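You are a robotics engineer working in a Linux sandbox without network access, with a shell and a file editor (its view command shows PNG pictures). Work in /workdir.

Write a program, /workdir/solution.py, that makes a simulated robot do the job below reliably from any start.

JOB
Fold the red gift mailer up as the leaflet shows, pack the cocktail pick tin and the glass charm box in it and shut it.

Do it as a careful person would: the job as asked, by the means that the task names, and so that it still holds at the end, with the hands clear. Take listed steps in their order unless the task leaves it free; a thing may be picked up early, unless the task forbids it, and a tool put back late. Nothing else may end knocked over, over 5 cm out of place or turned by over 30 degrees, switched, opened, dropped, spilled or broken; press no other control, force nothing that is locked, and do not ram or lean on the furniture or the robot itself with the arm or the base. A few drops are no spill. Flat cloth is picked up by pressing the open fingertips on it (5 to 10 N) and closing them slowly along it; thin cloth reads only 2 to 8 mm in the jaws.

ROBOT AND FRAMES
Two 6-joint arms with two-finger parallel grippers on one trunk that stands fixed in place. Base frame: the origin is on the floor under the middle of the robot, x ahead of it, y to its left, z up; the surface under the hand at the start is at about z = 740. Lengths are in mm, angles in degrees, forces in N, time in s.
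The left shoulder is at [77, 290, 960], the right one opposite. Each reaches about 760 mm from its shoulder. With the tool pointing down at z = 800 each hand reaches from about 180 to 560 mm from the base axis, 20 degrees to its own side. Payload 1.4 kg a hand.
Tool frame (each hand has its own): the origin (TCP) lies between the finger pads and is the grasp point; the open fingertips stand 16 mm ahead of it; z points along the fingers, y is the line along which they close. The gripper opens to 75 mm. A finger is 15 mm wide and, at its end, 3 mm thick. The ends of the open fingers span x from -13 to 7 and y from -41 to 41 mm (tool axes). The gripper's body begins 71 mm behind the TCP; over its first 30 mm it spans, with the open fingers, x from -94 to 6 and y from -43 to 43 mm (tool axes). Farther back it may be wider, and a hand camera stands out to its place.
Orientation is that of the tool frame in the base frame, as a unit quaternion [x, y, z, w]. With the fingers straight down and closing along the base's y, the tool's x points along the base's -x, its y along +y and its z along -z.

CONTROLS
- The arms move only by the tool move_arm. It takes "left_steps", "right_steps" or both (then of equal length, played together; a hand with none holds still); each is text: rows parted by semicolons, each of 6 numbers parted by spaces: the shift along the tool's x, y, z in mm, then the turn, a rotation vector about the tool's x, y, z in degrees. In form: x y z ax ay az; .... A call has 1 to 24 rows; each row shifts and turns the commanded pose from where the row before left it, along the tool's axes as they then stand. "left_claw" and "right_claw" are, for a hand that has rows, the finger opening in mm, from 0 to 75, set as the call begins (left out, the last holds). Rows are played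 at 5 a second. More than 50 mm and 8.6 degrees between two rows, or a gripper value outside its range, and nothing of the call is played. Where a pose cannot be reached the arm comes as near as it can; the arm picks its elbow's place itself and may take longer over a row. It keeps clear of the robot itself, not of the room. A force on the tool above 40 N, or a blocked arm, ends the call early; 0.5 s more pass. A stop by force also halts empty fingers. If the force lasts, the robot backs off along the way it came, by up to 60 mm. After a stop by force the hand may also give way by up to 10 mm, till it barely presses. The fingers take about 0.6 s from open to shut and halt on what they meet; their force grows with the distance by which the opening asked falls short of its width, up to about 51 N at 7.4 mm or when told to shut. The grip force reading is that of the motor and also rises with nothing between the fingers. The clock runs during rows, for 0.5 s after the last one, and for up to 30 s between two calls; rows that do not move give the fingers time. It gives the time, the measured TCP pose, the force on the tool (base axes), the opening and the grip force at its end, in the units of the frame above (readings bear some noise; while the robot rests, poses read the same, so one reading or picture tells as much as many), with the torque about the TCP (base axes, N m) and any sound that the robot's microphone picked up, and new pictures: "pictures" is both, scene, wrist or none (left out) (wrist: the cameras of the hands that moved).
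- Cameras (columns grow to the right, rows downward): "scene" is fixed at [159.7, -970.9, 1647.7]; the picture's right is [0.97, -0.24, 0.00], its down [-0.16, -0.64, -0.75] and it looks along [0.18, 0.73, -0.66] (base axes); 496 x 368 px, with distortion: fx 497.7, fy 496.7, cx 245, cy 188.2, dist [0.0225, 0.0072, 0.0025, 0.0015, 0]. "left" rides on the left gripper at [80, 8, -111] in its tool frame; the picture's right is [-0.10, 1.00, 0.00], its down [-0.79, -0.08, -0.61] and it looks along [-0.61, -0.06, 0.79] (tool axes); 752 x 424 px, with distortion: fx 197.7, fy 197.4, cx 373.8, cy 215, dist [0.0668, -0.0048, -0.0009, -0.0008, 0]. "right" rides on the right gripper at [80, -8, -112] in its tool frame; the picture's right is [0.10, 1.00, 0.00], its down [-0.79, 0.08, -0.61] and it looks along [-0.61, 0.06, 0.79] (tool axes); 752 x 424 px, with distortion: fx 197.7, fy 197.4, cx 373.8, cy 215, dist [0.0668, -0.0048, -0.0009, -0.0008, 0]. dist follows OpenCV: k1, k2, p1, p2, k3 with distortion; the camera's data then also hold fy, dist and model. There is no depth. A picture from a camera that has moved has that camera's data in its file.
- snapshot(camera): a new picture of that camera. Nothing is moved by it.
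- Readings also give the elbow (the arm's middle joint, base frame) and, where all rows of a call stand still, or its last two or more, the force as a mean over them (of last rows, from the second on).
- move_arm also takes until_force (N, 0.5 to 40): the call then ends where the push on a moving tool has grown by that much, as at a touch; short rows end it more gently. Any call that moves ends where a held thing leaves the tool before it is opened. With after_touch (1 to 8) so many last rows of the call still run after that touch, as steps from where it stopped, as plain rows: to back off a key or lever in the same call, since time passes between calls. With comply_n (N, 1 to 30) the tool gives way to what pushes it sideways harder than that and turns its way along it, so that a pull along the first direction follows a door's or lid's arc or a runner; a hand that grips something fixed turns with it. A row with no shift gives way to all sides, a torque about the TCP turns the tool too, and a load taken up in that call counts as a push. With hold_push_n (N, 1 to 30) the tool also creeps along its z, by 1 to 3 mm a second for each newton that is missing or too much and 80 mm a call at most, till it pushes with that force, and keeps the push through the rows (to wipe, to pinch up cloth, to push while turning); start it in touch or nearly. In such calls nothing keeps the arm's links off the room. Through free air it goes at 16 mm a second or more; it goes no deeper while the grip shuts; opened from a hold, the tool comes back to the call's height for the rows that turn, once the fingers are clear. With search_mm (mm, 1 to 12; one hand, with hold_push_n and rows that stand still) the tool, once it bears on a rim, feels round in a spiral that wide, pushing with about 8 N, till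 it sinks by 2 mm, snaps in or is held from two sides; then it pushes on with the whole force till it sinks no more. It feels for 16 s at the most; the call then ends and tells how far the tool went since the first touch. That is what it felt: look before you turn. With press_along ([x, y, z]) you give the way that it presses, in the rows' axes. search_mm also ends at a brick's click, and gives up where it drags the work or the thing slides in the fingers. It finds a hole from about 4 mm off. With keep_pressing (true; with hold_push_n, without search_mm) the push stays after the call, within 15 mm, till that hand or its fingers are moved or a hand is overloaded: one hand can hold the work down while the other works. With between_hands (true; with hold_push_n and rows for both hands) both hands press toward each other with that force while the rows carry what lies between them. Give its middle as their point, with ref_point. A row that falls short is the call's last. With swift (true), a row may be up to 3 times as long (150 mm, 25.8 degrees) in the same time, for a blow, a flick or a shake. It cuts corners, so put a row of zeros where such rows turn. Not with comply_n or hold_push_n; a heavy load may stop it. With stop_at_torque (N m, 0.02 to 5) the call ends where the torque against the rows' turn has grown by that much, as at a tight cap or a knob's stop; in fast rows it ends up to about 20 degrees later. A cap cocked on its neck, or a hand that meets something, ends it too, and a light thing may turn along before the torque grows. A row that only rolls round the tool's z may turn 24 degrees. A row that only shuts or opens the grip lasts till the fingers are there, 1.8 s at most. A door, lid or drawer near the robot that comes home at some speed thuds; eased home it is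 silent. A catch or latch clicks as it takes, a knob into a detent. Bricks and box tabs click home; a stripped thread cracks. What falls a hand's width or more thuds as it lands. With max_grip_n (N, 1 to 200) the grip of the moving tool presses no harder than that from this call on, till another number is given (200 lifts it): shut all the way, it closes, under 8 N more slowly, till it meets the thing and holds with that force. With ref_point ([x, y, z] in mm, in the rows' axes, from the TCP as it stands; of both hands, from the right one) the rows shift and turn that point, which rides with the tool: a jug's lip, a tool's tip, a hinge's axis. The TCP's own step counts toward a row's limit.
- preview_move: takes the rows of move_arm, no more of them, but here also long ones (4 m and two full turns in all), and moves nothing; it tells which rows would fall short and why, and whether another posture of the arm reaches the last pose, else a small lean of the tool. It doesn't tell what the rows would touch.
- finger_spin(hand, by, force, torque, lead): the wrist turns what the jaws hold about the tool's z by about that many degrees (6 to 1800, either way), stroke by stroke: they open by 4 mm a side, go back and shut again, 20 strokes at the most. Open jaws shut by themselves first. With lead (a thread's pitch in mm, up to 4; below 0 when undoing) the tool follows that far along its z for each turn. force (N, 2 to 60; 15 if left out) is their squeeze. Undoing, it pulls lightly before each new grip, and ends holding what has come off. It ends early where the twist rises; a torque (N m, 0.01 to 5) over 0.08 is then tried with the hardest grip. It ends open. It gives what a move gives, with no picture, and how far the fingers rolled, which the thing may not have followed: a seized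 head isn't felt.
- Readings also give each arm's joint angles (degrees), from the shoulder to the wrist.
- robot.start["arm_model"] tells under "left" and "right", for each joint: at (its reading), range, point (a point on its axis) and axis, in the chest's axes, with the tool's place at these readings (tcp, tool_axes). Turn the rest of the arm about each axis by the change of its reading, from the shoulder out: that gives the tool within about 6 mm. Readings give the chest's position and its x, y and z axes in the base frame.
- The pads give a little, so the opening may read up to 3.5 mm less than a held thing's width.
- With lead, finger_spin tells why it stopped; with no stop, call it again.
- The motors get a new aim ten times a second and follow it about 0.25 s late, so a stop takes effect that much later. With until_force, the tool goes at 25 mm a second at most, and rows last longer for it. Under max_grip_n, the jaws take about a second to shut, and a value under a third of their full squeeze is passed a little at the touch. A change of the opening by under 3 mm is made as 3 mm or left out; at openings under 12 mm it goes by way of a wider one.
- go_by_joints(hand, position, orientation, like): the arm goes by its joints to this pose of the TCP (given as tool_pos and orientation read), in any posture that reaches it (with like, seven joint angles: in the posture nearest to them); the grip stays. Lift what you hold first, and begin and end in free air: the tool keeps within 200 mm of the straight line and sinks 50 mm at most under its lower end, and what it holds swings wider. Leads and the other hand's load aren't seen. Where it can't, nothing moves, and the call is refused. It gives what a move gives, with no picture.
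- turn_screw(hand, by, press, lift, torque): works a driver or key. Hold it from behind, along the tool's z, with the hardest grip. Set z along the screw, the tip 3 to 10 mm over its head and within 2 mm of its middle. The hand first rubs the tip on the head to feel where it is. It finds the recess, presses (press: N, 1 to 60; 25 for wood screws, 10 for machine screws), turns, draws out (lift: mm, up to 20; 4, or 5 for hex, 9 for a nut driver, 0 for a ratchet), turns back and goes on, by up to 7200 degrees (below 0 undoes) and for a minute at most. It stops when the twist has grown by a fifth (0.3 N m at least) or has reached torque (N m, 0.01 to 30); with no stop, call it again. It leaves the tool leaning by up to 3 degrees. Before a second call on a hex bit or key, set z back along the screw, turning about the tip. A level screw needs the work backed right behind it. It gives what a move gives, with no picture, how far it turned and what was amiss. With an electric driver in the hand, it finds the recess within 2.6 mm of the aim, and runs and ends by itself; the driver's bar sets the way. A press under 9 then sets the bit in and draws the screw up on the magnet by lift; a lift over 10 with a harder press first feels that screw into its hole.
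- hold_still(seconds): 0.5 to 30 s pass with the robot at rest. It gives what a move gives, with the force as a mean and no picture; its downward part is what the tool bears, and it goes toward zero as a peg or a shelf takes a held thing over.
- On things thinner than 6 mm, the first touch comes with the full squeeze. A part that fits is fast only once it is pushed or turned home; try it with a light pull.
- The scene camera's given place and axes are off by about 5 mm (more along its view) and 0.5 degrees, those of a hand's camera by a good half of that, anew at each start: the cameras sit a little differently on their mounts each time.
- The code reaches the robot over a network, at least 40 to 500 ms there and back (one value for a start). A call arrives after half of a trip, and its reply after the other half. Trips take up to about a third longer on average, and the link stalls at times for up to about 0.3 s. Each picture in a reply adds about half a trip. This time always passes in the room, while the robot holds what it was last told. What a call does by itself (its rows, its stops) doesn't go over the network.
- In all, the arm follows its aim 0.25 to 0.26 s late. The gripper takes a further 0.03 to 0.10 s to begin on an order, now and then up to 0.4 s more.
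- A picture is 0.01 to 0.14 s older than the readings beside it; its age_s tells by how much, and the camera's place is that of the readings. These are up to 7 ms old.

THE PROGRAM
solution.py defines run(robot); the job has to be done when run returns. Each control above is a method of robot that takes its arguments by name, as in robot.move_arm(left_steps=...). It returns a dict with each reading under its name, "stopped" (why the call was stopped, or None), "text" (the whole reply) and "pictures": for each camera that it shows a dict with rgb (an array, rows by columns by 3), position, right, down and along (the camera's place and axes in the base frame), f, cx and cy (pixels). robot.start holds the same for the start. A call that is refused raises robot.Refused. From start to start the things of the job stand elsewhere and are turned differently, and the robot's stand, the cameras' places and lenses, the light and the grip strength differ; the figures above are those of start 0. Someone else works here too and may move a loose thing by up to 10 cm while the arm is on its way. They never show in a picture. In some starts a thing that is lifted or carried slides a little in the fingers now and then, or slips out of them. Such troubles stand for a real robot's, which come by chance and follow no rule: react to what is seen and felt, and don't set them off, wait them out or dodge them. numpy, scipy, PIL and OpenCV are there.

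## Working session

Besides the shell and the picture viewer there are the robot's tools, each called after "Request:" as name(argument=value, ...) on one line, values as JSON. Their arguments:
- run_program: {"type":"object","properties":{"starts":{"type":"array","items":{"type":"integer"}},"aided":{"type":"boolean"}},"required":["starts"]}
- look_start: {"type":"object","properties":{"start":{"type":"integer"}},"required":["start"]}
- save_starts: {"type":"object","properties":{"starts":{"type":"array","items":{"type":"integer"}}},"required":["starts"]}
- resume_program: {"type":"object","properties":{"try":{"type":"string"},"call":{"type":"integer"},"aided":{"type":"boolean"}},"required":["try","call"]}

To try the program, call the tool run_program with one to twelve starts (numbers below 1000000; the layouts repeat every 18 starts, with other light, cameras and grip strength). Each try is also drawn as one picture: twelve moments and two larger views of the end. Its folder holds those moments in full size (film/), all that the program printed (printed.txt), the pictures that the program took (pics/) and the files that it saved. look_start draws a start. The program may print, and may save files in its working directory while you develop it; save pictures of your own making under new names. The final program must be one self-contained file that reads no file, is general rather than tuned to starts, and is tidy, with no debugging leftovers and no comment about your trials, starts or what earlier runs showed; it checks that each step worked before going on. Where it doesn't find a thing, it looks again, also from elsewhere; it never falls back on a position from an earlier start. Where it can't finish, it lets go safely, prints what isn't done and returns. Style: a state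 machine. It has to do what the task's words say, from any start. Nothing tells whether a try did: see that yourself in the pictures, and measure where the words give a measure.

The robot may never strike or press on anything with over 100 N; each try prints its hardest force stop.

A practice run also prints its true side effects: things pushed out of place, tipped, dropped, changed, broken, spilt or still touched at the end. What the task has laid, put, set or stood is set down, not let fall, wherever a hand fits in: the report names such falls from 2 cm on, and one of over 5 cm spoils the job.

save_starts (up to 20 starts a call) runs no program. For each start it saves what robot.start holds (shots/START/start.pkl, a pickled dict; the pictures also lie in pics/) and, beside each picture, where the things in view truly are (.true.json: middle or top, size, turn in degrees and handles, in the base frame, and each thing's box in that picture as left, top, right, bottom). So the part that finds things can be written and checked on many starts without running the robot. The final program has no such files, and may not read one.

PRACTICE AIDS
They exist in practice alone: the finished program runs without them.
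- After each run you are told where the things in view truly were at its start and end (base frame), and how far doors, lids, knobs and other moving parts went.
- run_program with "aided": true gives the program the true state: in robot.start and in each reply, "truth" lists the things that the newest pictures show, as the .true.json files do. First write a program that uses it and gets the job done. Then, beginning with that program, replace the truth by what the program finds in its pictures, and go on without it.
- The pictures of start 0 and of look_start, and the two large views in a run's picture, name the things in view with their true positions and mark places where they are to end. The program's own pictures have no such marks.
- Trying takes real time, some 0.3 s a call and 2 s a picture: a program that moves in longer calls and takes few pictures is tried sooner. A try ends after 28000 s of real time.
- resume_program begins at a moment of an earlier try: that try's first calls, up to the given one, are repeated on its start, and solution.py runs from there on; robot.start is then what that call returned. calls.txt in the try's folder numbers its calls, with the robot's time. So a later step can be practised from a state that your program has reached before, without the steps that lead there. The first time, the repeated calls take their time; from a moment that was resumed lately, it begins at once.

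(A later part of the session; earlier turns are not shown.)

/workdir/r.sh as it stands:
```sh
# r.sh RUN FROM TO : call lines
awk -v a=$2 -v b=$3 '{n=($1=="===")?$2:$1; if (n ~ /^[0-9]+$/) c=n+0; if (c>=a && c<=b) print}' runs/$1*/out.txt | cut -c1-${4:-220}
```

```bash
cd /workdir && diff <(sed -n '/def tuck_flap/,/def push_lid_home/p' v/src_087/e_hands.py) <(sed -n '/def tuck_flap/,/def push_lid_home/p' src/e_hands.py); sh r.sh 087_start24 427 453 170; sh r.sh 088_start33 401 428 170;  sh r.sh 088_start32 397 424 170
```

```text
4c4
<         stop, upright = Step((5, 63, 51), blade(90, -20, 48, 180)), blade(90, -7, 48, 180)
---
>         stop, upright = Step((5, 63, 51), blade(90, -23, 50, 180)), blade(90, -7, 48, 180)
15,34c15,42
<         first = at_edge(bent, -14)
<         self.go({LEFT: [Step((-160, 85, 125), upright), Step((-40, 82, 90), upright), Step(stop.at + 10 * V, stop.axes)],
<                  RIGHT: [Step(first.at + (130, 0, 30), first.axes), first]}, claws=both(0), stride=20)
<         self.go({LEFT: stop, RIGHT: at_edge(bent)}, stride=4, rest=1)
<         for flap, strength in ((32, 3), (46, 5), (60, 5), (76, 4), (94, 3.5)):
<             if flap > bent + 5:
<                 force = strength * unit(LID_HINGE - flap_point(lid, flap, 54))
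<                 self.track({LEFT: backstop(force), RIGHT: at_edge(flap, max(0, flap - 35) / 10, force)}, 3, stride=5)
<         self.relax(*SIDES)
<         self.go({LEFT: stop, RIGHT: [at_edge(80), at_edge(60, tilt=70), at_edge(45, -15, tilt=70)]}, stride=10)
<         pad = blade(90, 27, 30, 0)
<         finger = finger_toward(pad, -V, 56)
<         self.go({RIGHT: [Step((0, -112, 150), self.axes(RIGHT)), Step((5, -95, 175), pad)]}, stride=20)
<         self.go({RIGHT: [Step(at, pad, finger=finger) for at in ((5, -70, 172), flap_point(45, 48, 30, 4, 10))]},
<                 claws={RIGHT: 58}, stride=15)
<         for lid, flap, strength in ((45, 62, 2), (45, 80, 3.5), (45, 97, 4.5), (46, 112, 4.5), (49, 120, 4.5),
<                                     (54, 120, 4.5), (59, 118, 4.5), (64, 115, 4.5), (69, 110, 4.5)):
<             at = flap_point(lid, flap, 30, 0, 1.5)
<             force = strength * unit(LID_HINGE - at) - 2.5 * (lid > 55) * Z
<             self.track({LEFT: backstop(0.8 * force), RIGHT: Step(at, pad, force, finger)}, stride=5)
---
>         def on_pad(at, tilt=27, force=NO_FORCE):
>             axes = blade(90, tilt, 30, 0)
>             return Step(at, axes, force, finger_toward(axes, -V, 56))
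> 
>         behind = [Step((-160, 85, 125), upright), Step((-40, 82, 90), upright), Step(stop.at + 10 * V, stop.axes)]
>         if bent < 42 or lid > 55:
>             first = at_edge(bent, -14)
>             self.go({LEFT: behind, RIGHT: [Step(first.at + (130, 0, 30), first.axes), first]}, claws=both(0), stride=20)
>             self.go({LEFT: stop, RIGHT: at_edge(bent)}, stride=4, rest=1)
>             for flap, strength in ((32, 3), (46, 5), (60, 5), (76, 4), (94, 3.5)):
>                 if flap > bent + 5:
>                     force = strength * unit(LID_HINGE - flap_point(lid, flap, 54))
>                     self.track({LEFT: backstop(force), RIGHT: at_edge(flap, max(0, flap - 35) / 10, force)}, 3,
>                                stride=5)
>             self.relax(*SIDES)
>             self.go({LEFT: stop, RIGHT: [at_edge(80), at_edge(60, tilt=70), at_edge(45, -15, tilt=70)]}, stride=10)
>             self.go({RIGHT: [Step((0, -112, 150), self.axes(RIGHT)), Step((5, -95, 175), on_pad(Z).axes)]}, stride=20)
>         else:
>             self.go({LEFT: behind, RIGHT: on_pad((130, -95, 175))}, claws=both(0), stride=20)
>             self.go({LEFT: stop}, stride=4, rest=1)
>         self.go({RIGHT: [on_pad((5, -70, 172)), on_pad(flap_point(45, 48, 30, 4, 10))]}, claws={RIGHT: 58}, stride=15)
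>         for lid, flap, along, tilt, strength in (
>                 (45, 62, 30, 27, 2), (45, 80, 30, 27, 3.5), (45, 97, 30, 27, 4.5), (46, 112, 30, 27, 4.5),
>                 (49, 120, 30, 27, 4.5), (54, 120, 30, 27, 4.5), (59, 118, 30, 25, 4.5), (64, 113, 32, 20, 4),
>                 (69, 106, 33, 15, 3.5), (74, 100, 26, 8, 2.5)):
>             at = flap_point(lid, flap, along, 0, 1.5)
>             force = strength * unit(LID_HINGE - at) - np.interp(lid, (54, 59, 69), (0, 2.5, 4)) * Z
>             self.track({LEFT: backstop(0.8 * force), RIGHT: on_pad(at, tilt, force)}, stride=5, twist=4)
36,38c44,46
<         rear = finger_toward(pad, V, 74)
<         self.go({LEFT: stop, RIGHT: Step(self.tip(RIGHT, -finger), pad, -2 * Z, rear)}, claws={RIGHT: 75},
<                 stride=6, rest=2)
---
>         axes = self.axes(RIGHT)
>         self.go({LEFT: stop, RIGHT: Step(self.tip(RIGHT, finger_toward(axes, V, 56)), axes, -4 * Z,
>                                          finger_toward(axes, V, 74))}, claws={RIGHT: 75}, stride=6, rest=2)
40c48
<         return self.push_lid_home(74)
---
>         return self.push_lid_home(78)
427 stand_by:876 L(-247 -40 152)e(0 4 2)o75 R(245 -20 151)e(2 4 1)o75 M(7 -1 y-1)
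  LOOK True est fw=92 bw=93 l=48 tf=20 err [7.7 6.3 0.7]  
=== 427 tuck_wings t=926 real=1270 [410.7  -8.7 -92.3] fw=89 bw=91 l=49 tf=21 lfe=90 lbe=90 low=90 lwt=82 liw=97 llw=88 rfe=90 rbe=90 row=90 rwt=81 riw=99 rlw=88
=== 427 shut_lid t=926 real=1270 [410.7  -8.7 -92.3] fw=89 bw=91 l=49 tf=21 lfe=90 lbe=90 low=90 lwt=82 liw=97 llw=88 rfe=90 rbe=90 row=90 rwt=81 riw=99 rlw=88
428 tuck_flap:1422 L(9 77 57)e(4 4 6)o0 R(-11 -104 135)e(-3 -3 0)o0 M(7 -7 y-1)
429 tuck_flap:1424 L(8 66 52)e(3 3 1)o0 R(-9 -90 137)e(-1 -3 2)o0 M(7 -6 y-2)
430 tuck_flap:1428 L(10 61 53)e(5 -2 2)o0 R(-10 -90 127)e(-2 -1 3)o0 tf=31 M(5 -6 y-2)
431 tuck_flap:1428 L(10 61 53)e(5 -2 2)o0 R(-10 -90 112)e(-2 -2 0)o0 tf=47 M(5 -6 y-2)
432 tuck_flap:1428 L(9 62 53)e(4 -1 2)o0 R(-10 -83 101)e(-2 1 1)o0 tf=61 M(5 -5 y-2 t1)
433 tuck_flap:1428 L(6 66 54)e(1 3 3)o0 R(-8 -71 86)e(0 3 -1)o0 tf=74 M(4 1 y0)
434 tuck_flap:1428 L(6 66 55)e(1 3 4)o0 R(-7 -58 75)e(1 3 0)o0 l=47 tf=91 M(4 1 y0)
435 tuck_flap:1430 L(7 68 55)e(2 5 4)o0 R(-10 -106 115)e(-2 -2 3)o0 tf=45 M(4 1 y0)
436 tuck_flap:1433 R(2 -96 179)e(-3 -1 4)o0 M(4 1 y0)
437 tuck_flap:1434 R(5 -26 162)e(1 -1 -1)o58 M(4 1 y0)
438 tuck_flap:1440 L(8 63 57)e(3 0 6)o0 R(-2 -21 151)e(-2 3 3)o58 tf=51 M(4 -4 y0)
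439 tuck_flap:1440 L(9 63 58)e(4 0 7)o0 R(-1 -18 142)e(-1 2 3)o58 tf=70 M(4 -4 y0)
440 tuck_flap:1440 L(8 62 57)e(3 -1 6)o0 R(-1 -17 132)e(-1 -3 0)o58 l=50 tf=83 M(4 -4 y0)
441 tuck_flap:1440 L(8 62 57)e(3 -1 6)o0 R(-1 -14 124)e(-1 -6 -2)o58 l=53 tf=98 M(4 -4 y0)
442 tuck_flap:1440 L(7 66 53)e(2 3 2)o0 R(-4 -9 119)e(-4 -2 -1)o58 tf=109 M(1 0 y-2)
443 tuck_flap:1440 L(8 66 53)e(3 3 2)o0 R(-4 -9 116)e(-4 1 4)o58 l=56 tf=114 M(1 0 y-2)
444 tuck_flap:1440 L(7 66 52)e(2 3 1)o0 R(-1 -14 98)e(-1 0 -6)o58 l=64 tf=111 M(2 0 y-1)
445 tuck_flap:1440 L(7 66 52)e(2 3 1)o0 R(-1 -15 95)e(-1 2 0)o58 M(2 0 y-1)
446 tuck_flap:1440 L(7 66 52)e(2 3 1)o0 R(1 -17 87)e(1 4 0)o58 l=68 M(2 0 y-1)
447 tuck_flap:1443 L(8 63 54)e(3 0 3)o0 R(3 -29 77)e(2 -4 -6)o75 tf=104 M(2 -5 y0)
448 tuck_flap:1445 L(-170 64 135)e(0 4 0)o0 M(2 -5 y0)
449 push_lid_home:1452 R(4 -46 62)e(0 8 0)o75 l=86 tf=93 M(3 -7 y0)
450 push_lid_home:1457 R(5 -43 57)e(2 3 -4)o75 l=91 tf=88 M(3 -7 y0)
451 push_lid_home:1457 R(5 -41 58)e(0 2 1)o75 M(3 -7 y0)
452 lift:769<push_lid_home:1459 R(2 -39 132)e(-3 3 4)o75 M(2 -6 y0)
453 stand_by:876 L(-248 -47 151)e(-2 3 1)o75 R(246 -27 153)e(3 4 3)o75
  LOOK True [411.3  -5.  -91.2] fw=90 bw=92 l=86 tf=88 lfe=88 lbe=88 low=90 lwt=80 liw=99 llw=88 rfe=88 rbe=88 row=90 rwt=80 riw=99 rlw=88
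=== 453 shut_lid t=973 real=1330 [411.3  -5.  -91.2] fw=89 bw=91 l=92 tf=88 lfe=90 lbe=90 low=90 lwt=82 liw=97 llw=89 rfe=90 rbe=90 row=90 rwt=81 riw=99 rlw=89
401 play:759 L(-244 -25 151)e(1 1 1)o75 R(249 -31 151)e(4 3 1)o75 M(8 -12 y-1)
  LOOK True est fw=91 bw=92 l=48 tf=20 err [13.4  7.8  1.4]  
=== 401 tuck_wings t=936 real=1570 [400.4   0.8 -88.6] fw=89 bw=91 l=48 tf=20 lfe=90 lbe=90 low=90 lwt=81 liw=99 llw=88 rfe=90 rbe=90 row=90 rwt=81 riw=98 rlw=88
=== 401 shut_lid t=936 real=1570 [400.4   0.8 -88.6] fw=89 bw=91 l=48 tf=20 lfe=90 lbe=90 low=90 lwt=81 liw=99 llw=88 rfe=90 rbe=90 row=90 rwt=81 riw=98 rlw=88
402 play:759 L(7 72 54)e(2 -1 3)o0 R(-9 -100 137)e(-1 0 1)o0 M(7 -14 y-1)
403 play:759 L(7 60 49)e(2 -3 -2)o0 R(-8 -87 138)e(0 -1 1)o0 M(7 -12 y-1)
404 play:759 L(7 60 49)e(2 -3 -2)o0 R(-7 -89 128)e(1 -1 2)o0 tf=30 M(8 -12 y-1)
405 play:759 L(6 60 49)e(1 -3 -2)o0 R(-8 -90 113)e(0 -2 0)o0 tf=46 M(7 -12 y-1)
406 play:759 L(6 62 50)e(1 -1 -1)o0 R(-7 -82 101)e(1 1 1)o0 tf=61 M(7 -12 y-1 t2)
407 play:759 L(6 62 49)e(1 -1 -2)o0 R(-7 -71 87)e(1 3 0)o0 tf=79 M(6 -12 y-1 t3)
408 play:759 L(6 61 51)e(1 -2 0)o0 R(-9 -59 76)e(-1 2 1)o0 l=45 tf=96 M(5 -11 y-2 t1)
409 play:759 L(8 62 51)e(3 -1 0)o0 R(-10 -101 116)e(-2 2 3)o0 tf=48 M(5 -10 y-1)
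410 play:759 R(4 -94 179)e(-1 1 4)o0 M(5 -10 y-1)
411 play:759 R(4 -22 165)e(0 3 2)o58 M(5 -10 y-1)
412 play:759 L(8 59 53)e(3 -4 2)o0 R(0 -20 151)e(0 4 3)o58 tf=56 M(4 -14 y-2)
413 play:759 L(8 59 53)e(3 -4 2)o0 R(2 -17 142)e(2 3 3)o58 tf=76 M(4 -14 y-2)
414 play:759 L(8 59 53)e(3 -4 2)o0 R(1 -18 131)e(1 -3 -1)o58 l=50 tf=90 M(4 -14 y-2)
415 play:759 L(7 64 53)e(2 1 2)o0 R(-4 -13 126)e(-4 -5 0)o58 tf=92 M(1 -7 y-4)
416 play:759 L(7 69 52)e(2 6 1)o0 R(-9 -8 125)e(-9 -1 5)o58 l=53 M(-2 -1 y-7)
417 play:759 L(7 70 52)e(2 7 1)o0 R(-9 -10 117)e(-9 0 5)o58 l=58 tf=99 M(-2 -1 y-6)
418 play:759 L(7 70 52)e(2 7 1)o0 R(-8 -11 110)e(-8 3 7)o58 l=60 M(-2 -1 y-6)
419 play:759 L(6 69 52)e(1 6 1)o0 R(-4 -19 86)e(-4 -2 -4)o58 l=67 tf=95 M(1 -1 y-3)
420 play:759 L(5 67 52)e(0 4 1)o0 R(6 -21 76)e(6 0 -3)o58 l=71 tf=92 M(5 -5 y1)
421 play:759 L(4 67 54)e(-1 4 3)o0 R(7 -23 70)e(7 1 -3)o58 l=79 tf=79 M(5 -5 y1)
422 play:759 L(6 65 55)e(1 2 4)o0 R(9 -28 68)e(2 3 -1)o75 tf=61 M(6 -8 y1)
423 play:759 L(-170 60 135)e(0 0 0)o0 M(6 -8 y1)
424 play:759 R(9 -53 61)e(5 2 -1)o74 l=86 tf=51 M(7 -26 y-1)
425 play:759 R(11 -50 61)e(2 3 0)o74 tf=46 M(7 -26 y-1)
426 play:759 R(11 -49 61)e(0 1 1)o74 tf=42 M(7 -26 y-1)
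427 play:759 R(8 -47 133)e(-3 2 2)o74 l=69 tf=46 M(7 -26 y-1)
428 play:759 L(-244 -23 152)e(1 1 2)o74 R(249 -34 150)e(5 2 0)o74 M(7 -26 y-1)
  LOOK True est fw=91 bw=91 l=71 tf=42 err [12.6  7.7  0.7]  
=== 428 shut_lid t=987 real=1660 [387.6   0.7 -89.3] fw=91 bw=91 l=69 tf=46 lfe=90 lbe=90 low=90 lwt=81 liw=99 llw=89 rfe=90 rbe=90 row=90 rwt=81 riw=98 rlw=89
397 play:759 L(-251 -30 151)e(-2 4 1)o75 R(245 -28 151)e(3 6 1)o75 M(3 15 y-1)
  LOOK True est fw=91 bw=93 l=48 tf=20 err [-8.   2.2  0.7]  
=== 397 tuck_wings t=873 real=1484 [411.   -9.8 -90.3] fw=89 bw=91 l=49 tf=20 lfe=90 lbe=90 low=90 lwt=80 liw=99 llw=88 rfe=90 rbe=90 row=90 rwt=80 riw=99 rlw=88
=== 397 shut_lid t=873 real=1484 [411.   -9.8 -90.3] fw=89 bw=91 l=49 tf=20 lfe=90 lbe=90 low=90 lwt=80 liw=99 llw=88 rfe=90 rbe=90 row=90 rwt=80 riw=99 rlw=88
398 play:759 L(7 75 51)e(2 2 0)o0 R(-8 -99 137)e(0 1 2)o0 M(2 8 y-1)
399 play:759 L(6 64 49)e(1 1 -2)o0 R(-9 -86 138)e(-1 1 3)o0 M(1 12 y-1)
400 play:759 L(6 64 48)e(1 1 -3)o0 R(-8 -90 128)e(0 0 3)o0 tf=31 M(2 12 y-1)
401 play:759 L(7 63 48)e(2 0 -3)o0 R(-7 -90 112)e(1 -2 0)o0 tf=46 M(2 12 y-1)
402 play:759 L(7 63 48)e(2 0 -3)o0 R(-6 -81 98)e(2 2 -1)o0 l=46 tf=66 M(1 12 y-1)
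403 play:759 L(6 63 50)e(1 0 -1)o0 R(-7 -71 87)e(1 3 0)o0 tf=83 M(1 11 y-1)
404 play:759 L(6 62 50)e(1 -1 -1)o0 R(-8 -59 75)e(0 2 0)o0 tf=100 M(0 11 y-1)
405 play:759 L(6 63 50)e(1 0 -1)o0 R(-10 -102 116)e(-2 2 3)o0 tf=50 M(0 10 y-1)
406 play:759 R(5 -95 177)e(0 0 2)o0 M(0 10 y-1)
407 play:759 R(5 -22 164)e(1 3 1)o58 M(0 10 y-1)
408 play:759 L(7 62 52)e(2 -1 1)o0 R(2 -20 151)e(2 4 3)o59 tf=64 M(0 10 y-2)
409 play:759 L(7 61 53)e(2 -2 2)o0 R(4 -18 141)e(4 2 2)o59 tf=80 M(0 10 y-2)
410 play:759 L(7 61 53)e(2 -2 2)o0 R(4 -18 128)e(4 -4 -4)o59 l=51 tf=94 M(0 10 y-2)
411 play:759 L(7 66 52)e(2 3 1)o0 R(-2 -14 122)e(-2 -6 -4)o59 l=54 tf=99 M(-3 15 y-5)
412 play:759 L(7 67 52)e(2 4 1)o0 R(-3 -9 121)e(-3 -2 1)o59 tf=109 M(-5 17 y-5)
413 play:759 L(7 68 53)e(2 5 2)o0 R(-5 -10 116)e(-5 1 4)o59 l=57 tf=114 M(-6 18 y-6)
414 play:759 L(7 68 53)e(2 5 2)o0 R(-6 -15 101)e(-6 -1 -2)o59 l=65 tf=111 M(-6 17 y-6)
415 play:759 L(7 68 53)e(2 5 2)o0 R(-5 -15 90)e(-5 2 0)o59 l=69 M(-6 17 y-6)
416 play:759 L(5 64 51)e(0 1 0)o0 R(8 -19 76)e(8 2 -3)o59 M(-1 13 y0)
417 play:759 L(4 64 52)e(-1 1 1)o0 R(8 -19 78)e(8 4 5)o59 tf=106 M(-1 13 y0)
418 play:759 L(6 64 57)e(1 1 6)o0 R(13 -26 76)e(5 2 -1)o75 tf=103 M(1 5 y-2)
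419 play:759 L(-171 63 134)e(-1 3 -1)o0 M(1 5 y-2)
420 play:759 R(10 -46 64)e(6 8 2)o75 l=83 tf=96 M(0 -9 y-3)
421 play:759 R(12 -44 59)e(3 2 -5)o75 l=91 tf=88 M(0 -9 y-3)
422 play:759 R(13 -44 57)e(1 0 -2)o75 M(0 -9 y-3)
423 play:759 R(12 -37 132)e(-1 7 4)o75 M(0 -8 y-3)
424 play:759 L(-252 -38 150)e(-3 5 0)o75 R(243 -33 151)e(2 7 1)o75
  LOOK True [396.2  -6.7 -93. ] fw=91 bw=92 l=91 tf=88 lfe=88 lbe=88 low=90 lwt=80 liw=99 llw=88 rfe=88 rbe=88 row=90 rwt=80 riw=99 rlw=88
=== 424 shut_lid t=921 real=1567 [396.2  -6.7 -93. ] fw=89 bw=91 l=92 tf=88 lfe=90 lbe=90 low=90 lwt=80 liw=99 llw=89 rfe=90 rbe=90 row=90 rwt=80 riw=99 rlw=89
```

```bash
cd /workdir && grep -ohE ' tf=[0-9]+' runs/*/out.txt | sed 's/ tf=//' | sort -n | uniq -c | tail -22 | tr '\n' ' '; echo; for k in llw l liw lwt low; do echo -n "$k: "; grep -ohE " $k=[0-9]+" runs/*/out.txt | sed "s/ $k=//" | sort -n | uniq -c | tail -5 | tr '\n' ' '; echo; done; sh r.sh 088_start34 433 500 150; sh r.sh 088_start35 437 480 150
```

```text
      8 105       9 106       6 107      14 108       5 109       3 110       8 111       3 112       8 113       5 114       6 115       4 116       4 117       4 118       3 119       6 120       3 121       1 122       3 123       2 124       4 125       1 129 
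llw:      60 87     243 88      62 89       5 90       3 91 
l:      10 88       1 89       1 90      31 91      22 92 
liw:       4 108       3 109      11 110       1 111       2 123 
lwt:       1 94       4 95       4 98      22 99       1 100 
low:       8 87      11 88     261 89     380 90       2 92 
433 play:759 L(-241 -35 149)e(1 0 -1)o75 R(250 -22 148)e(3 3 -2)o75 M(6 16 y-2)
  LOOK True est fw=91 bw=94 l=47 tf=20 err [-11.5   5.4   1.3]  
=== 433 tuck_wings t=945 real=1524 [401.5   2.4 -91.7] fw=89 bw=91 l=48 tf=20 lfe=90 lbe=90 low=90 lwt=81 liw=98 llw=88 rfe=90 rbe=90 row=90 rwt=83 ri
=== 433 shut_lid t=945 real=1524 [401.5   2.4 -91.7] fw=89 bw=91 l=48 tf=20 lfe=90 lbe=90 low=90 lwt=81 liw=98 llw=88 rfe=90 rbe=90 row=90 rwt=83 riw=
434 play:759 L(9 75 51)e(4 2 0)o0 R(-11 -99 138)e(-3 2 3)o0 M(5 12 y-1)
435 play:759 L(7 63 48)e(2 0 -3)o0 R(-10 -87 138)e(-2 0 4)o0 M(5 13 y-1)
436 play:759 L(7 63 49)e(2 0 -2)o0 R(-9 -90 126)e(-1 -1 2)o0 tf=33 M(5 13 y-1)
437 play:759 L(7 63 50)e(2 0 -1)o0 R(-8 -89 113)e(0 -1 1)o0 tf=47 M(5 12 y-1)
438 play:759 L(8 64 52)e(3 1 1)o0 R(-7 -80 101)e(1 3 1)o0 tf=64 M(5 12 y-1 t2)
439 play:759 L(8 64 51)e(3 1 0)o0 R(-7 -71 88)e(1 4 1)o0 tf=80 M(5 12 y-1 t2)
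440 play:759 L(7 62 52)e(2 -1 1)o0 R(-7 -59 76)e(1 2 1)o0 l=44 tf=98 M(5 12 y-1)
441 play:759 L(8 66 56)e(3 3 5)o0 R(-11 -102 117)e(-3 2 4)o0 tf=49 M(5 15 y-1)
442 play:759 R(4 -94 180)e(-1 1 5)o0 M(5 15 y-1)
443 play:759 R(5 -21 167)e(1 4 4)o58 M(5 15 y-1)
444 play:759 L(9 64 57)e(4 1 6)o0 R(1 -19 153)e(1 5 6)o58 tf=62 M(5 14 y-1)
445 play:759 L(9 64 57)e(4 1 6)o0 R(2 -16 143)e(2 4 4)o58 tf=80 M(5 13 y-1)
446 play:759 L(9 63 57)e(4 0 6)o0 R(2 -16 131)e(2 -2 -1)o58 l=50 tf=92 M(5 13 y-1)
447 play:759 L(9 64 55)e(4 1 4)o0 R(2 -15 122)e(2 -6 -4)o58 l=54 tf=102 M(4 13 y-1)
448 play:759 L(8 65 52)e(3 2 1)o0 R(0 -12 117)e(0 -5 -3)o58 tf=114 M(3 14 y-1)
449 play:759 L(7 65 51)e(2 2 0)o0 R(-2 -10 113)e(-2 1 1)o58 tf=121 M(2 14 y-1)
450 play:759 L(6 63 50)e(1 0 -1)o0 R(0 -12 99)e(0 2 -4)o58 l=56 M(2 13 y-1)
451 play:759 L(5 62 50)e(0 -1 -1)o0 R(3 -11 89)e(3 6 -1)o58 M(2 12 y0)
452 play:759 L(4 60 51)e(-1 -3 0)o0 R(2 -11 83)e(2 10 5)o58 tf=125 M(2 10 y0)
453 play:759 L(3 60 51)e(-2 -3 0)o0 R(0 -10 85)e(0 14 12)o58 M(2 10 y0)
454 play:759 L(6 62 52)e(1 -1 1)o0 R(3 -17 87)e(2 2 2)o75 tf=105 M(2 10 y0)
455 play:759 L(-169 61 134)e(1 1 -1)o0 M(2 10 y0)
456 play:759 R(2 -46 67)e(-2 9 5)o75 l=81 tf=72 M(3 -2 y-1)
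457 play:759 R(1 -39 142)e(-1 7 5)o75 l=57 M(2 -1 y-1)
458 play:759 L(-241 -39 149)e(2 0 -1)o74 R(250 -21 150)e(3 3 0)o75 M(2 -1 y-1)
  LOOK True est fw=90 bw=91 l=59 tf=70 err [-11.6   5.2   1.2]  
=== 458 shut_lid t=997 real=1606 [388.4   5.2 -91.8] fw=90 bw=91 l=57 tf=72 lfe=90 lbe=90 low=90 lwt=81 liw=98 llw=88 rfe=90 rbe=90 row=90 rwt=83 riw=
459 play:759 L(8 77 54)e(3 4 3)o0 R(-13 -98 71)e(-5 3 3)o0 M(5 12 y-1)
460 play:759 L(8 64 49)e(3 1 -2)o0 R(-11 -85 71)e(-3 3 3)o0 M(5 12 y-1)
461 play:759 L(9 58 51)e(4 -5 0)o0 R(-7 -61 76)e(1 17 6)o0 l=46 tf=102 M(6 8 y0)
462 play:759 L(9 57 50)e(4 -6 -1)o0 R(-9 -54 78)e(-1 7 4)o0 l=43 tf=108 M(6 7 y0)
463 play:759 L(9 61 52)e(4 -2 1)o0 R(-11 -110 94)e(-3 3 4)o0 tf=72 M(6 7 y0)
464 play:759 R(3 -93 182)e(-2 2 7)o0 M(6 7 y0)
465 play:759 R(4 -21 167)e(0 4 4)o58 M(6 7 y0)
466 play:759 L(10 58 50)e(5 -5 -1)o0 R(2 -18 151)e(2 6 3)o58 tf=75 M(6 7 y0)
467 play:759 L(9 57 50)e(4 -6 -1)o0 R(2 -14 143)e(2 6 5)o58 tf=97 M(6 7 y0)
468 play:759 L(9 58 52)e(4 -5 1)o0 R(1 -16 131)e(1 -2 -1)o58 l=50 tf=106 M(5 8 y-1)
469 play:759 L(8 61 51)e(3 -2 0)o0 R(0 -13 125)e(0 -4 -2)o58 l=53 tf=115 M(4 10 y-1)
470 play:759 L(5 64 52)e(0 1 1)o0 R(-3 -9 122)e(-3 -2 2)o58 tf=118 M(1 14 y-1)
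471 play:759 L(5 65 53)e(0 2 2)o0 R(-4 -8 116)e(-4 2 4)o58 M(1 16 y-2)
472 play:759 L(5 65 53)e(0 2 2)o0 R(1 -12 99)e(1 2 -4)o58 l=56 M(2 16 y-1)
473 play:759 L(5 65 53)e(0 2 2)o0 R(8 -13 88)e(8 5 -3)o58 M(3 15 y0)
474 play:759 L(5 65 53)e(0 2 2)o0 R(5 -11 84)e(5 11 6)o58 M(2 15 y0)
475 play:759 L(4 65 53)e(-1 2 2)o0 R(0 -11 82)e(0 13 9)o58 l=63 tf=121 M(2 15 y0)
476 play:759 L(8 64 50)e(3 1 -1)o0 R(4 -15 80)e(3 5 -2)o75 tf=104 M(3 13 y-1)
477 play:759 L(-169 61 135)e(1 1 0)o0 M(3 13 y-1)
478 play:759 R(3 -41 76)e(-1 13 14)o75 l=66 M(3 -7 y-4)
479 play:759 R(2 -36 150)e(-1 5 4)o75 M(3 -7 y-4)
480 play:759 L(-240 -36 149)e(1 1 -1)o75 R(249 -19 149)e(1 4 -1)o75 M(3 -7 y-4)
  LOOK True est fw=91 bw=89 l=69 tf=102 err [-11.4   5.4   0.9]  
=== 480 shut_lid t=1040 real=1676 [369.6   7.4 -95.1] fw=89 bw=91 l=66 tf=104 lfe=90 lbe=90 low=90 lwt=81 liw=98 llw=88 rfe=90 rbe=90 row=90 rwt=83 ri
481 play:759 L(9 77 52)e(4 4 1)o0 R(-12 -74 40)e(-4 2 5)o0 M(4 12 y-1)
482 play:759 L(8 64 49)e(3 1 -2)o0 R(-12 -59 39)e(-4 3 4)o0 M(4 14 y-1)
483 play:759 L(8 64 49)e(3 1 -2)o0 R(-13 -115 72)e(-5 3 5)o0 M(4 14 y-1)
484 play:759 R(2 -94 181)e(-3 1 6)o0 M(4 14 y-1)
485 play:759 R(4 -21 168)e(0 4 5)o58 M(4 14 y-1)
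486 play:759 L(8 60 51)e(3 -3 0)o0 R(1 -18 151)e(1 5 3)o58 M(4 10 y-1)
487 play:759 L(8 58 51)e(3 -5 0)o0 R(4 -11 140)e(4 9 1)o58 M(4 8 y-1)
488 play:759 L(7 55 50)e(2 -8 -1)o0 R(4 -7 134)e(4 7 2)o58 M(3 5 y-1)
489 play:759 L(6 54 50)e(1 -9 -1)o0 R(4 -5 126)e(4 3 0)o58 M(3 5 y-1)
490 play:759 L(6 55 50)e(1 -8 -1)o0 R(1 -2 123)e(1 5 3)o58 M(3 5 y-1)
491 play:759 L(7 57 51)e(2 -6 0)o0 R(-4 -6 118)e(-4 4 6)o58 M(3 5 y-1)
492 play:759 L(5 58 51)e(0 -5 0)o0 R(-3 -7 110)e(-3 6 7)o58 l=72 M(3 4 y-1)
493 play:759 L(6 60 52)e(1 -3 1)o0 R(-3 -9 96)e(-3 8 6)o58 l=79 tf=99 M(3 4 y-1)
494 play:759 L(5 62 51)e(0 -1 0)o0 R(0 -15 81)e(0 7 3)o58 l=87 tf=92 M(4 3 y-1)
495 play:759 L(5 68 50)e(0 5 -1)o0 R(3 -25 71)e(3 -1 -2)o58 l=91 tf=89 M(6 -2 y-1)
496 play:759 L(9 65 52)e(4 2 1)o0 R(1 -25 72)e(-2 8 3)o75 M(4 -5 y-1)
497 play:759 L(-168 62 134)e(2 2 -1)o0 M(4 -5 y-1)
498 play:759 R(3 -47 72)e(-1 7 10)o74 M(5 -17 y-1)
499 play:759 R(3 -43 149)e(0 5 7)o75 M(5 -17 y-1)
500 play:759 L(-236 -51 150)e(2 1 0)o75 R(250 -4 148)e(1 3 -2)o75
  LOOK True [339.2   8.9 -94.7] fw=90 bw=91 l=87 tf=88 lfe=88 lbe=88 low=90 lwt=80 liw=99 llw=88 rfe=88 rbe=88 row=90 rwt=80 riw=99 rlw=88
=== 500 shut_lid t=1080 real=1741 [339.2   8.9 -94.7] fw=89 bw=91 l=91 tf=88 lfe=90 lbe=90 low=90 lwt=81 liw=98 llw=89 rfe=90 rbe=90 row=90 rwt=83 riw
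437 play:759 L(-243 -43 150)e(-1 4 0)o75 R(249 -27 150)e(2 4 0)o75 M(4 8 y-1)
  LOOK True est fw=91 bw=93 l=48 tf=22 err [0.1 5.6 0.6]  
=== 437 tuck_wings t=993 real=1643 [417.1   4.6 -92.4] fw=90 bw=91 l=49 tf=22 lfe=90 lbe=90 low=90 lwt=79 liw=100 llw=88 rfe=90 rbe=90 row=90 rwt=80 r
=== 437 shut_lid t=993 real=1643 [417.1   4.6 -92.4] fw=90 bw=91 l=49 tf=22 lfe=90 lbe=90 low=90 lwt=79 liw=100 llw=88 rfe=90 rbe=90 row=90 rwt=80 riw
438 play:759 L(10 77 54)e(5 4 3)o0 R(-11 -102 133)e(-3 0 1)o0 M(6 0 y-1)
439 play:759 L(8 64 50)e(3 1 -1)o0 R(-11 -90 134)e(-3 -2 1)o0 M(5 5 y-1)
440 play:759 L(9 64 51)e(4 1 0)o0 R(-11 -90 124)e(-3 -1 0)o0 tf=33 M(5 6 y-1)
441 play:759 L(9 65 53)e(4 2 2)o0 R(-10 -89 111)e(-2 -1 0)o0 tf=47 M(5 6 y-1)
442 play:759 L(9 65 53)e(4 2 2)o0 R(-9 -81 98)e(-1 3 -1)o0 l=47 tf=64 M(5 6 y-1 t1)
443 play:759 L(7 65 57)e(2 2 6)o0 R(-7 -69 87)e(1 5 0)o0 l=44 tf=81 M(5 7 y1)
444 play:759 L(6 65 57)e(1 2 6)o0 R(-7 -57 75)e(1 4 0)o0 tf=97 M(5 6 y1)
445 play:759 L(8 66 52)e(3 3 1)o0 R(-13 -103 112)e(-5 2 0)o0 tf=49 M(4 7 y1)
446 play:759 R(0 -95 177)e(-5 0 2)o0 M(4 7 y1)
447 play:759 R(3 -21 162)e(-1 4 -1)o58 M(4 7 y1)
448 play:759 L(9 63 56)e(4 0 5)o0 R(-1 -19 150)e(-1 5 2)o58 tf=68 M(4 4 y1)
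449 play:759 L(10 65 58)e(5 2 7)o0 R(0 -19 140)e(0 1 1)o58 l=48 tf=75 M(5 6 y1)
450 play:759 L(10 64 56)e(5 1 5)o0 R(0 -16 131)e(0 -2 -1)o58 tf=91 M(5 6 y1)
451 play:759 L(9 65 52)e(4 2 1)o0 R(0 -12 126)e(0 -4 0)o58 l=51 tf=105 M(4 6 y1)
452 play:759 L(7 66 52)e(2 3 1)o0 R(-2 -9 121)e(-2 -2 1)o58 tf=115 M(2 8 y0)
453 play:759 L(7 66 52)e(2 3 1)o0 R(-3 -10 113)e(-3 0 1)o58 l=55 tf=119 M(2 7 y0)
454 play:759 L(6 65 52)e(1 2 1)o0 R(4 -13 92)e(4 0 -11)o58 M(3 5 y1)
455 play:759 L(4 60 48)e(-1 -3 -3)o0 R(8 -13 85)e(8 4 -5)o58 tf=123 M(5 1 y3)
456 play:759 L(3 59 50)e(-2 -4 -1)o0 R(7 -12 83)e(7 9 4)o58 M(5 0 y4)
457 play:759 L(2 58 53)e(-3 -5 2)o0 R(0 -11 82)e(0 13 9)o58 tf=129 M(3 0 y3)
458 play:759 L(8 67 58)e(3 4 7)o0 R(2 -16 82)e(2 4 0)o75 tf=110 M(3 0 y3)
459 play:759 L(8 77 64)e(0 10 7)o0 R(1 -14 84)e(-1 2 2)o75 M(0 3 y2)
460 play:759 L(9 77 64)e(0 11 7)o20 R(1 -14 84)e(-1 1 2)o75 tf=108 M(0 3 y2)
461 play:759 L(-11 83 80)e(189 -4 -40)o20 R(17 -15 121)e(-183 4 1)o75 l=49 tf=76 M(3 11 y6) >> ["left hand out of reach, approached as far as the arm 
462 play:759 L(-242 -57 146)e(-1 0 -4)o75 R(250 -35 150)e(2 2 0)o75 tf=73 M(4 11 y6)
  LOOK True est fw=91 bw=92 l=50 tf=72 err [-1.4  6.2  0.4]  
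=== 462 shut_lid t=1036 real=1719 [426.6   6.2 -85.6] fw=90 bw=91 l=49 tf=73 lfe=90 lbe=90 low=90 lwt=79 liw=100 llw=88 rfe=90 rbe=90 row=90 rwt=80 ri
463 play:759 L(10 77 54)e(5 4 3)o0 R(126 -69 190)e(-4 0 2)o0 M(6 1 y0)
464 play:759 L(8 63 49)e(3 0 -2)o0 M(6 1 y0)
465 play:759 R(4 -22 162)e(0 3 -1)o58 M(6 1 y0)
466 play:759 L(9 59 49)e(4 -4 -2)o0 R(0 -18 146)e(0 6 -1)o58 M(6 0 y0)
467 play:759 L(9 58 49)e(4 -5 -2)o0 R(2 -16 145)e(2 4 6)o58 tf=77 M(6 0 y0)
468 play:759 L(8 59 49)e(3 -4 -2)o0 R(0 -18 131)e(0 -4 -1)o58 l=56 tf=95 M(4 1 y0)
469 play:759 L(6 66 50)e(1 3 -1)o0 R(-3 -14 124)e(-3 -5 -2)o58 l=59 tf=98 M(2 7 y-1)
470 play:759 L(6 70 53)e(1 7 2)o0 R(-5 -10 122)e(-5 -3 2)o58 tf=102 M(0 11 y-2)
471 play:759 L(6 70 55)e(1 7 4)o0 R(-6 -11 119)e(-6 0 7)o58 M(-1 13 y-2)
472 play:759 L(4 67 57)e(-1 4 6)o0 R(3 -13 92)e(3 0 -11)o58 l=63 tf=115 M(1 9 y1)
473 play:759 L(4 64 57)e(-1 1 6)o0 R(11 -13 82)e(11 5 -8)o58 tf=118 M(4 6 y3)
474 play:759 L(4 64 56)e(-1 1 5)o0 R(10 -11 80)e(10 10 2)o58 M(4 6 y4)
475 play:759 L(4 63 55)e(-1 0 4)o0 R(4 -11 81)e(4 12 9)o58 tf=122 M(3 5 y3)
476 play:759 L(5 64 53)e(0 1 2)o0 R(6 -16 82)e(2 5 1)o75 tf=106 M(3 4 y3)
477 play:759 L(-168 63 133)e(2 3 -2)o0 M(3 4 y3)
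478 play:759 R(1 -35 75)e(-3 19 13)o75 M(0 -13 y2)
479 play:759 R(0 -32 147)e(-1 4 2)o75 M(0 -12 y2)
480 play:759 L(-247 -35 147)e(0 3 -3)o75 R(244 -74 150)e(2 2 0)o75 M(0 -12 y2)
  LOOK True est fw=92 bw=90 l=65 tf=102 err [-2.6  5.5  0.4]  
=== 480 shut_lid t=1073 real=1783 [412.4  10.5 -83.6] fw=90 bw=91 l=63 tf=105 lfe=90 lbe=90 low=90 lwt=79 liw=100 llw=88 rfe=90 rbe=90 row=90 rwt=80 r
```

```bash
cd /workdir && sh r.sh 088_start33 429 453 150 | sed 's/play:759 //'; sh r.sh 088_start44 448 503 250 | sed 's/play:759 //'; sh r.sh 088_start43 409 453 200 | sed 's/play:759 //' | sed -n '10,48p'
```

```text
429 L(8 73 53)e(3 0 2)o0 R(-9 -118 62)e(-1 0 1)o0 M(8 -13 y-1)
430 L(6 62 49)e(1 -1 -2)o0 R(-9 -104 62)e(-1 0 0)o0 M(8 -12 y-1)
431 L(7 52 51)e(2 -11 0)o0 R(-12 -73 82)e(-4 18 9)o0 l=48 tf=93 M(3 -24 y-4 t4)
432 L(7 54 51)e(2 -9 0)o0 R(-13 -68 88)e(-5 8 6)o0 M(3 -24 y-4 t7)
433 L(7 56 50)e(2 -7 -1)o0 R(-12 -62 78)e(-4 -2 3)o0 tf=100 M(3 -20 y-3 t4)
434 L(8 62 51)e(3 -1 0)o0 R(-10 -118 66)e(-2 0 3)o0 tf=57 M(5 -11 y-4)
435 R(3 -96 180)e(-2 -1 5)o0 M(5 -11 y-4)
436 R(2 -22 168)e(-2 3 5)o58 M(5 -11 y-4)
437 L(7 57 52)e(2 -6 1)o0 R(0 -20 149)e(0 3 2)o58 M(5 -16 y-4)
438 L(7 57 52)e(2 -6 1)o0 R(0 -17 144)e(0 3 5)o58 tf=67 M(5 -16 y-4)
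439 L(8 59 52)e(3 -4 1)o0 R(-2 -18 132)e(-2 -4 0)o58 l=56 tf=78 M(4 -15 y-4 t1)
440 L(7 64 51)e(2 1 0)o0 R(-3 -15 125)e(-3 -6 -1)o58 l=59 M(3 -9 y-5)
441 L(6 68 51)e(1 5 0)o0 R(-2 -13 118)e(-2 -6 -2)o58 l=62 tf=85 M(3 -5 y-3)
442 L(5 71 51)e(0 8 0)o0 R(-2 -13 111)e(-2 -3 -1)o58 l=66 M(3 -1 y-2)
443 L(5 71 51)e(0 8 0)o0 R(2 -16 96)e(2 -3 -7)o58 l=74 M(5 -1 y0)
444 L(3 69 52)e(-2 6 1)o0 R(10 -19 82)e(10 -2 -9)o58 l=79 tf=81 M(8 -2 y5)
445 L(3 69 52)e(-2 6 1)o0 R(10 -20 73)e(10 1 -5)o58 l=82 tf=76 M(8 -2 y5)
446 L(2 67 52)e(-3 4 1)o0 R(8 -22 68)e(8 1 -5)o58 tf=72 M(7 -4 y4)
447 L(4 65 54)e(-1 2 3)o0 R(11 -26 66)e(2 5 -1)o75 tf=58 M(8 -8 y4)
448 L(-171 60 135)e(-1 0 0)o0 M(8 -8 y4)
449 R(11 -55 61)e(7 0 -1)o75 l=86 tf=51 M(8 -24 y-1)
450 R(13 -52 61)e(2 3 0)o75 M(8 -24 y-1)
451 R(13 -51 61)e(0 1 0)o75 tf=44 M(8 -24 y-1)
452 R(10 -49 137)e(-3 2 5)o75 l=69 M(8 -24 y-1)
453 L(-244 -26 151)e(1 1 1)o75 R(248 -31 149)e(3 1 -1)o75 M(8 -24 y-1)
  LOOK True est fw=91 bw=91 l=71 tf=42 err [12.3  6.9  1.4]  
=== 453 shut_lid t=1037 real=1753 [376.3  -1.1 -88.6] fw=91 bw=91 l=69 tf=46 lfe=90 lbe=90 low=90 lwt=81 liw=99 llw=89 rfe=90 rbe=90 row=90 rwt=82 riw
448 L(7 73 52)e(2 0 1)o0 R(-10 -99 138)e(-2 1 2)o0 M(-1 -5 y0)
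449 L(6 62 47)e(1 -1 -4)o0 R(-10 -86 139)e(-2 0 3)o0 M(-1 -2 y0)
450 L(6 59 47)e(1 -4 -4)o0 R(-9 -89 130)e(-1 0 5)o0 tf=30 M(-1 -2 y0)
451 L(6 59 48)e(1 -4 -3)o0 R(-7 -90 111)e(1 -2 -1)o0 tf=48 M(-1 -3 y0)
452 L(6 60 48)e(1 -3 -3)o0 R(-7 -81 100)e(1 2 1)o0 tf=64 M(-1 -3 y0 t2)
453 L(6 62 48)e(1 -1 -3)o0 R(-7 -70 88)e(1 5 2)o0 tf=80 M(-2 -2 y0 t3)
454 L(5 63 50)e(0 0 -1)o0 R(-8 -60 75)e(0 1 0)o0 tf=93 M(-3 0 y0 t2)
455 L(6 63 49)e(1 0 -2)o0 R(-10 -102 118)e(-2 2 4)o0 tf=47 M(-3 0 y1)
456 R(5 -95 178)e(0 0 3)o0 M(-3 0 y1)
457 R(6 -23 166)e(2 2 3)o58 M(-3 0 y1)
458 L(7 59 50)e(2 -4 -1)o0 R(3 -20 151)e(3 3 3)o58 M(-2 -3 y0)
459 L(7 59 50)e(2 -4 -1)o0 R(4 -18 141)e(4 2 2)o58 tf=69 M(-2 -3 y0)
460 L(7 60 50)e(2 -3 -1)o0 R(1 -20 129)e(1 -6 -3)o58 l=54 tf=76 M(-4 -2 y-1)
461 L(4 67 51)e(-1 4 0)o0 R(-5 -14 125)e(-5 -5 -1)o58 tf=82 M(-10 5 y-3)
462 L(5 70 52)e(0 7 1)o0 R(-7 -9 123)e(-7 -2 3)o58 tf=86 M(-11 10 y-4)
463 L(6 72 53)e(1 9 2)o0 R(-7 -11 116)e(-7 0 4)o58 l=60 tf=90 M(-11 11 y-4)
464 L(6 71 53)e(1 8 2)o0 R(-2 -16 96)e(-2 -2 -7)o58 l=70 tf=88 M(-8 10 y-1)
465 L(5 69 53)e(0 6 2)o0 R(11 -20 80)e(11 -3 -10)o58 l=77 tf=81 M(-1 8 y5)
466 L(5 69 53)e(0 6 2)o0 R(12 -21 73)e(12 0 -5)o58 l=80 tf=77 M(-1 7 y6)
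467 L(4 67 52)e(-1 4 1)o0 R(10 -24 69)e(10 0 -4)o58 tf=69 M(-2 6 y5)
468 L(5 65 53)e(0 2 2)o0 R(13 -30 68)e(3 3 1)o75 tf=52 M(0 1 y5)
469 L(-172 62 133)e(-2 2 -2)o0 M(0 1 y5)
470 R(11 -53 62)e(7 2 0)o75 l=86 tf=46 M(0 -14 y2)
471 R(13 -50 62)e(2 2 1)o75 tf=41 M(0 -14 y2)
472 R(13 -50 63)e(0 0 0)o75 M(0 -14 y2)
473 R(10 -45 138)e(-3 5 6)o75 l=69 M(0 -14 y2)
474 L(-246 -32 150)e(2 2 0)o75 R(244 -29 150)e(1 4 0)o75 M(0 -14 y2)
  LOOK True est fw=90 bw=91 l=70 tf=38 err [ 4.4 -0.4 -0.1]  
=== 474 shut_lid t=1182 real=1888 [393.4  -6.4 -88.1] fw=90 bw=91 l=69 tf=41 lfe=90 lbe=90 low=90 lwt=82 liw=98 llw=89 rfe=90 rbe=90 row=90 rwt=82 riw=97 rlw=89
475 L(6 75 53)e(1 2 2)o0 R(-9 -120 67)e(-1 0 2)o0 M(-1 -4 y0)
476 L(6 61 46)e(1 -2 -5)o0 R(-8 -106 67)e(0 -1 3)o0 M(-1 -3 y0)
477 L(6 54 46)e(1 -9 -5)o0 R(-7 -85 76)e(1 15 8)o0 l=53 tf=80 M(-1 -9 y0 t1)
478 L(6 53 47)e(1 -10 -4)o0 R(-12 -77 82)e(-4 13 7)o0 tf=86 M(-3 -12 y-2 t5)
479 L(6 54 47)e(1 -9 -4)o0 R(-12 -76 85)e(-4 0 3)o0 M(-3 -12 y-2 t5)
480 L(6 57 48)e(1 -6 -3)o0 R(-10 -65 77)e(-2 -4 2)o0 tf=95 M(-3 -9 y-1 t5)
481 L(9 64 50)e(4 1 -1)o0 R(-8 -116 71)e(0 1 3)o0 tf=52 M(0 2 y-1)
482 R(5 -94 177)e(0 1 2)o0 M(0 2 y-1)
483 R(5 -22 164)e(1 3 1)o58 M(0 2 y-1)
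484 L(9 61 51)e(4 -2 0)o0 R(2 -19 149)e(2 5 1)o58 M(0 -1 y-1)
485 L(8 57 51)e(3 -6 0)o0 R(3 -16 143)e(3 4 4)o58 M(-2 -5 y-1)
486 L(8 58 51)e(3 -5 0)o0 R(1 -20 130)e(1 -5 -2)o58 l=60 tf=55 M(-3 -5 y-1)
487 L(6 63 51)e(1 0 0)o0 R(-5 -14 125)e(-5 -6 -1)o58 l=64 M(-6 1 y-4)
488 L(6 67 51)e(1 4 0)o0 R(-5 -10 122)e(-5 -3 2)o58 tf=52 M(-7 5 y-3)
489 L(5 68 51)e(0 5 0)o0 R(-3 -11 113)e(-3 -1 1)o58 l=72 M(-6 7 y-2)
490 L(1 47 49)e(-4 -16 -2)o0 R(10 3 103)e(10 17 0)o58 M(-8 -16 y-2)
491 L(2 50 50)e(-3 -13 -1)o0 R(6 0 98)e(6 18 8)o57 M(-8 -18 y-2)
492 L(5 57 51)e(0 -6 0)o0 R(2 -17 81)e(2 5 3)o57 l=84 M(-9 -31 y-6)
493 L(6 63 51)e(1 0 0)o0 R(0 -22 75)e(0 2 2)o57 M(-11 -37 y-8)
494 L(7 62 51)e(2 -1 0)o0 R(-1 -23 77)e(-1 8 4)o75 tf=48 M(-11 -44 y-8)
495 L(-170 64 135)e(0 4 0)o0 M(-11 -44 y-8)
496 R(1 -45 76)e(-3 9 14)o75 l=87 tf=36 M(-8 -64 y-11)
497 R(1 -37 149)e(0 8 3)o75 l=70 tf=40 M(-8 -64 y-11)
498 L(-249 -20 151)e(0 2 1)o75 R(242 -33 150)e(1 5 0)o75 M(-8 -64 y-11)
  LOOK True est fw=91 bw=91 l=70 tf=38 err [ 5.2 -0.5  0.4]  
=== 498 shut_lid t=1234 real=1981 [334.2  -1.5 -98.6] fw=90 bw=91 l=70 tf=40 lfe=90 lbe=90 low=90 lwt=82 liw=98 llw=89 rfe=90 rbe=90 row=90 rwt=82 riw=97 rlw=89
499 L(-143 86 122)e(-148 13 71)o0 R(129 -106 102)e(137 14 38)o0 M(0 -5 y0) >> ["right hand out of reach, approached as far as the arm can: row 12 (row 12: the arm would meet the robot's body; short by 13.0 mm and 4.0 degrees)"]
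500 L(-141 87 123)e(2 1 0)o0 R(128 -103 105)e(-1 3 2)o0 M(0 -5 y0)
501 L(-141 86 123)e(2 0 0)o20 R(128 -103 105)e(-1 3 2)o20 M(0 -5 y0)
502 L(-201 93 151)e(-1 3 1)o20 R(199 -96 138)e(-1 6 3)o20 M(0 -5 y0)
503 L(-237 -66 149)e(1 0 -1)o75 R(248 12 152)e(2 5 2)o75 M(0 -5 y0)
  LOOK True est fw=91 bw=91 l=70 tf=38 err [ 5.6 -0.5  0.1]  
=== 503 shut_lid t=1251 real=1997 [334.6  -1.5 -98.9] fw=90 bw=91 l=70 tf=40 lfe=90 lbe=90 low=90 lwt=82 liw=98 llw=89 rfe=90 rbe=90 row=90 rwt=82 riw=97 rlw=89
418 R(3 -25 163)e(-1 0 0)o58 M(0 1 y1)
419 L(10 62 57)e(5 -1 6)o0 R(-1 -22 150)e(-1 2 2)o58 tf=66 M(1 -1 y1)
420 L(10 61 54)e(5 -2 3)o0 R(1 -19 140)e(1 1 1)o58 tf=80 M(1 -1 y1)
421 L(10 61 54)e(5 -2 3)o0 R(1 -16 131)e(1 -2 -1)o58 l=47 tf=96 M(1 -1 y1)
422 L(9 61 53)e(4 -2 2)o0 R(1 -10 127)e(1 -1 1)o58 tf=113 M(0 -1 y1)
423 L(8 63 53)e(3 0 2)o0 R(-1 -6 122)e(-1 1 2)o58 tf=123 M(0 0 y1)
424 L(7 63 53)e(2 0 2)o0 R(-2 -7 114)e(-2 3 2)o58 M(0 0 y1)
425 L(5 62 53)e(0 -1 2)o0 R(3 -11 97)e(3 2 -6)o58 l=50 M(0 -1 y1)
426 L(5 62 53)e(0 -1 2)o0 R(6 -12 89)e(6 6 -1)o58 tf=121 M(0 -1 y1)
427 L(4 62 51)e(-1 -1 0)o0 R(4 -8 86)e(4 13 8)o58 tf=125 M(0 -1 y1)
428 L(3 62 47)e(-2 -1 -4)o0 R(0 -11 84)e(0 13 11)o58 l=56 M(0 -1 y1)
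429 L(9 62 50)e(4 -1 -1)o0 R(2 -17 82)e(2 3 -2)o75 l=58 tf=105 M(0 -1 y1)
430 L(8 65 49)e(-1 3 -1)o0 R(3 -17 84)e(0 0 1)o75 tf=102 M(-1 1 y1)
431 L(7 69 48)e(-2 6 -2)o20 R(2 -18 84)e(0 -1 1)o75 tf=106 M(-2 -4 y1)
432 L(-205 184 113)e(-5 106 -7)o20 R(199 -20 121)e(-1 3 1)o75 l=50 tf=72 M(2 -1 y5)
433 L(-241 -58 149)e(1 1 -1)o75 R(249 -42 150)e(1 4 0)o75 M(2 -1 y5)
  LOOK True est fw=91 bw=91 l=52 tf=71 err [ 2.5  1.9 -0.6]  
=== 433 shut_lid t=1060 real=1699 [423.5   3.9 -87.6] fw=90 bw=91 l=50 tf=72 lfe=90 lbe=90 low=90 lwt=82 liw=98 llw=88 rfe=90 rbe=90 row=90 rwt=79 riw=100 rlw=88
434 L(11 74 54)e(6 1 3)o0 R(126 -70 191)e(-4 -1 3)o0 M(2 -3 y1)
435 L(9 63 48)e(4 0 -3)o0 M(2 -3 y1)
436 R(3 -26 162)e(-1 -1 -1)o58 M(2 -3 y1)
437 L(9 59 48)e(4 -4 -3)o0 R(0 -22 147)e(0 2 -1)o58 M(2 -4 y1)
438 L(8 57 50)e(3 -6 -1)o0 R(0 -18 143)e(0 2 4)o58 tf=75 M(2 -6 y1)
439 L(8 61 52)e(3 -2 1)o0 R(-1 -17 132)e(-1 -2 0)o58 l=56 tf=87 M(0 -2 y0)
440 L(7 68 54)e(2 5 3)o0 R(-4 -11 129)e(-4 -2 3)o58 M(-2 6 y-1)
441 L(7 68 53)e(2 5 2)o0 R(-4 -11 124)e(-4 -4 4)o58 l=60 tf=97 M(-3 7 y-1)
442 L(7 70 54)e(2 7 3)o0 R(-4 -15 111)e(-4 -5 -1)o58 l=67 tf=93 M(-2 9 y0)
443 L(7 70 54)e(2 7 3)o0 R(-1 -19 95)e(-1 -6 -8)o58 l=75 tf=87 M(-1 9 y1)
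444 L(6 70 54)e(1 7 3)o0 R(1 -19 88)e(1 -2 -2)o58 tf=84 M(0 8 y2)
445 L(6 70 53)e(1 7 2)o0 R(1 -21 78)e(1 1 0)o58 l=81 tf=81 M(0 8 y2)
446 L(5 70 53)e(0 7 2)o0 R(4 -21 70)e(4 2 -3)o58 M(0 8 y3)
447 L(9 65 53)e(4 2 2)o0 R(2 -25 69)e(-2 6 0)o75 tf=74 M(1 3 y3)
448 L(-169 62 136)e(1 2 1)o0 M(1 3 y3)
449 R(5 -50 63)e(1 4 1)o75 l=84 tf=68 M(2 -17 y-1)
450 R(6 -48 63)e(1 2 0)o75 tf=60 M(2 -17 y-1)
451 R(6 -47 62)e(0 0 0)o75 tf=54 M(2 -17 y-1)
452 R(6 -44 133)e(-1 3 0)o75 l=68 tf=60 M(2 -17 y-1)
453 L(-245 -41 150)e(0 3 0)o75 R(246 -61 150)e(2 3 0)o75 M(2 -17 y-1)
  LOOK True est fw=91 bw=90 l=71 tf=57 err [ 1.5  1.2 -0. ]  
```

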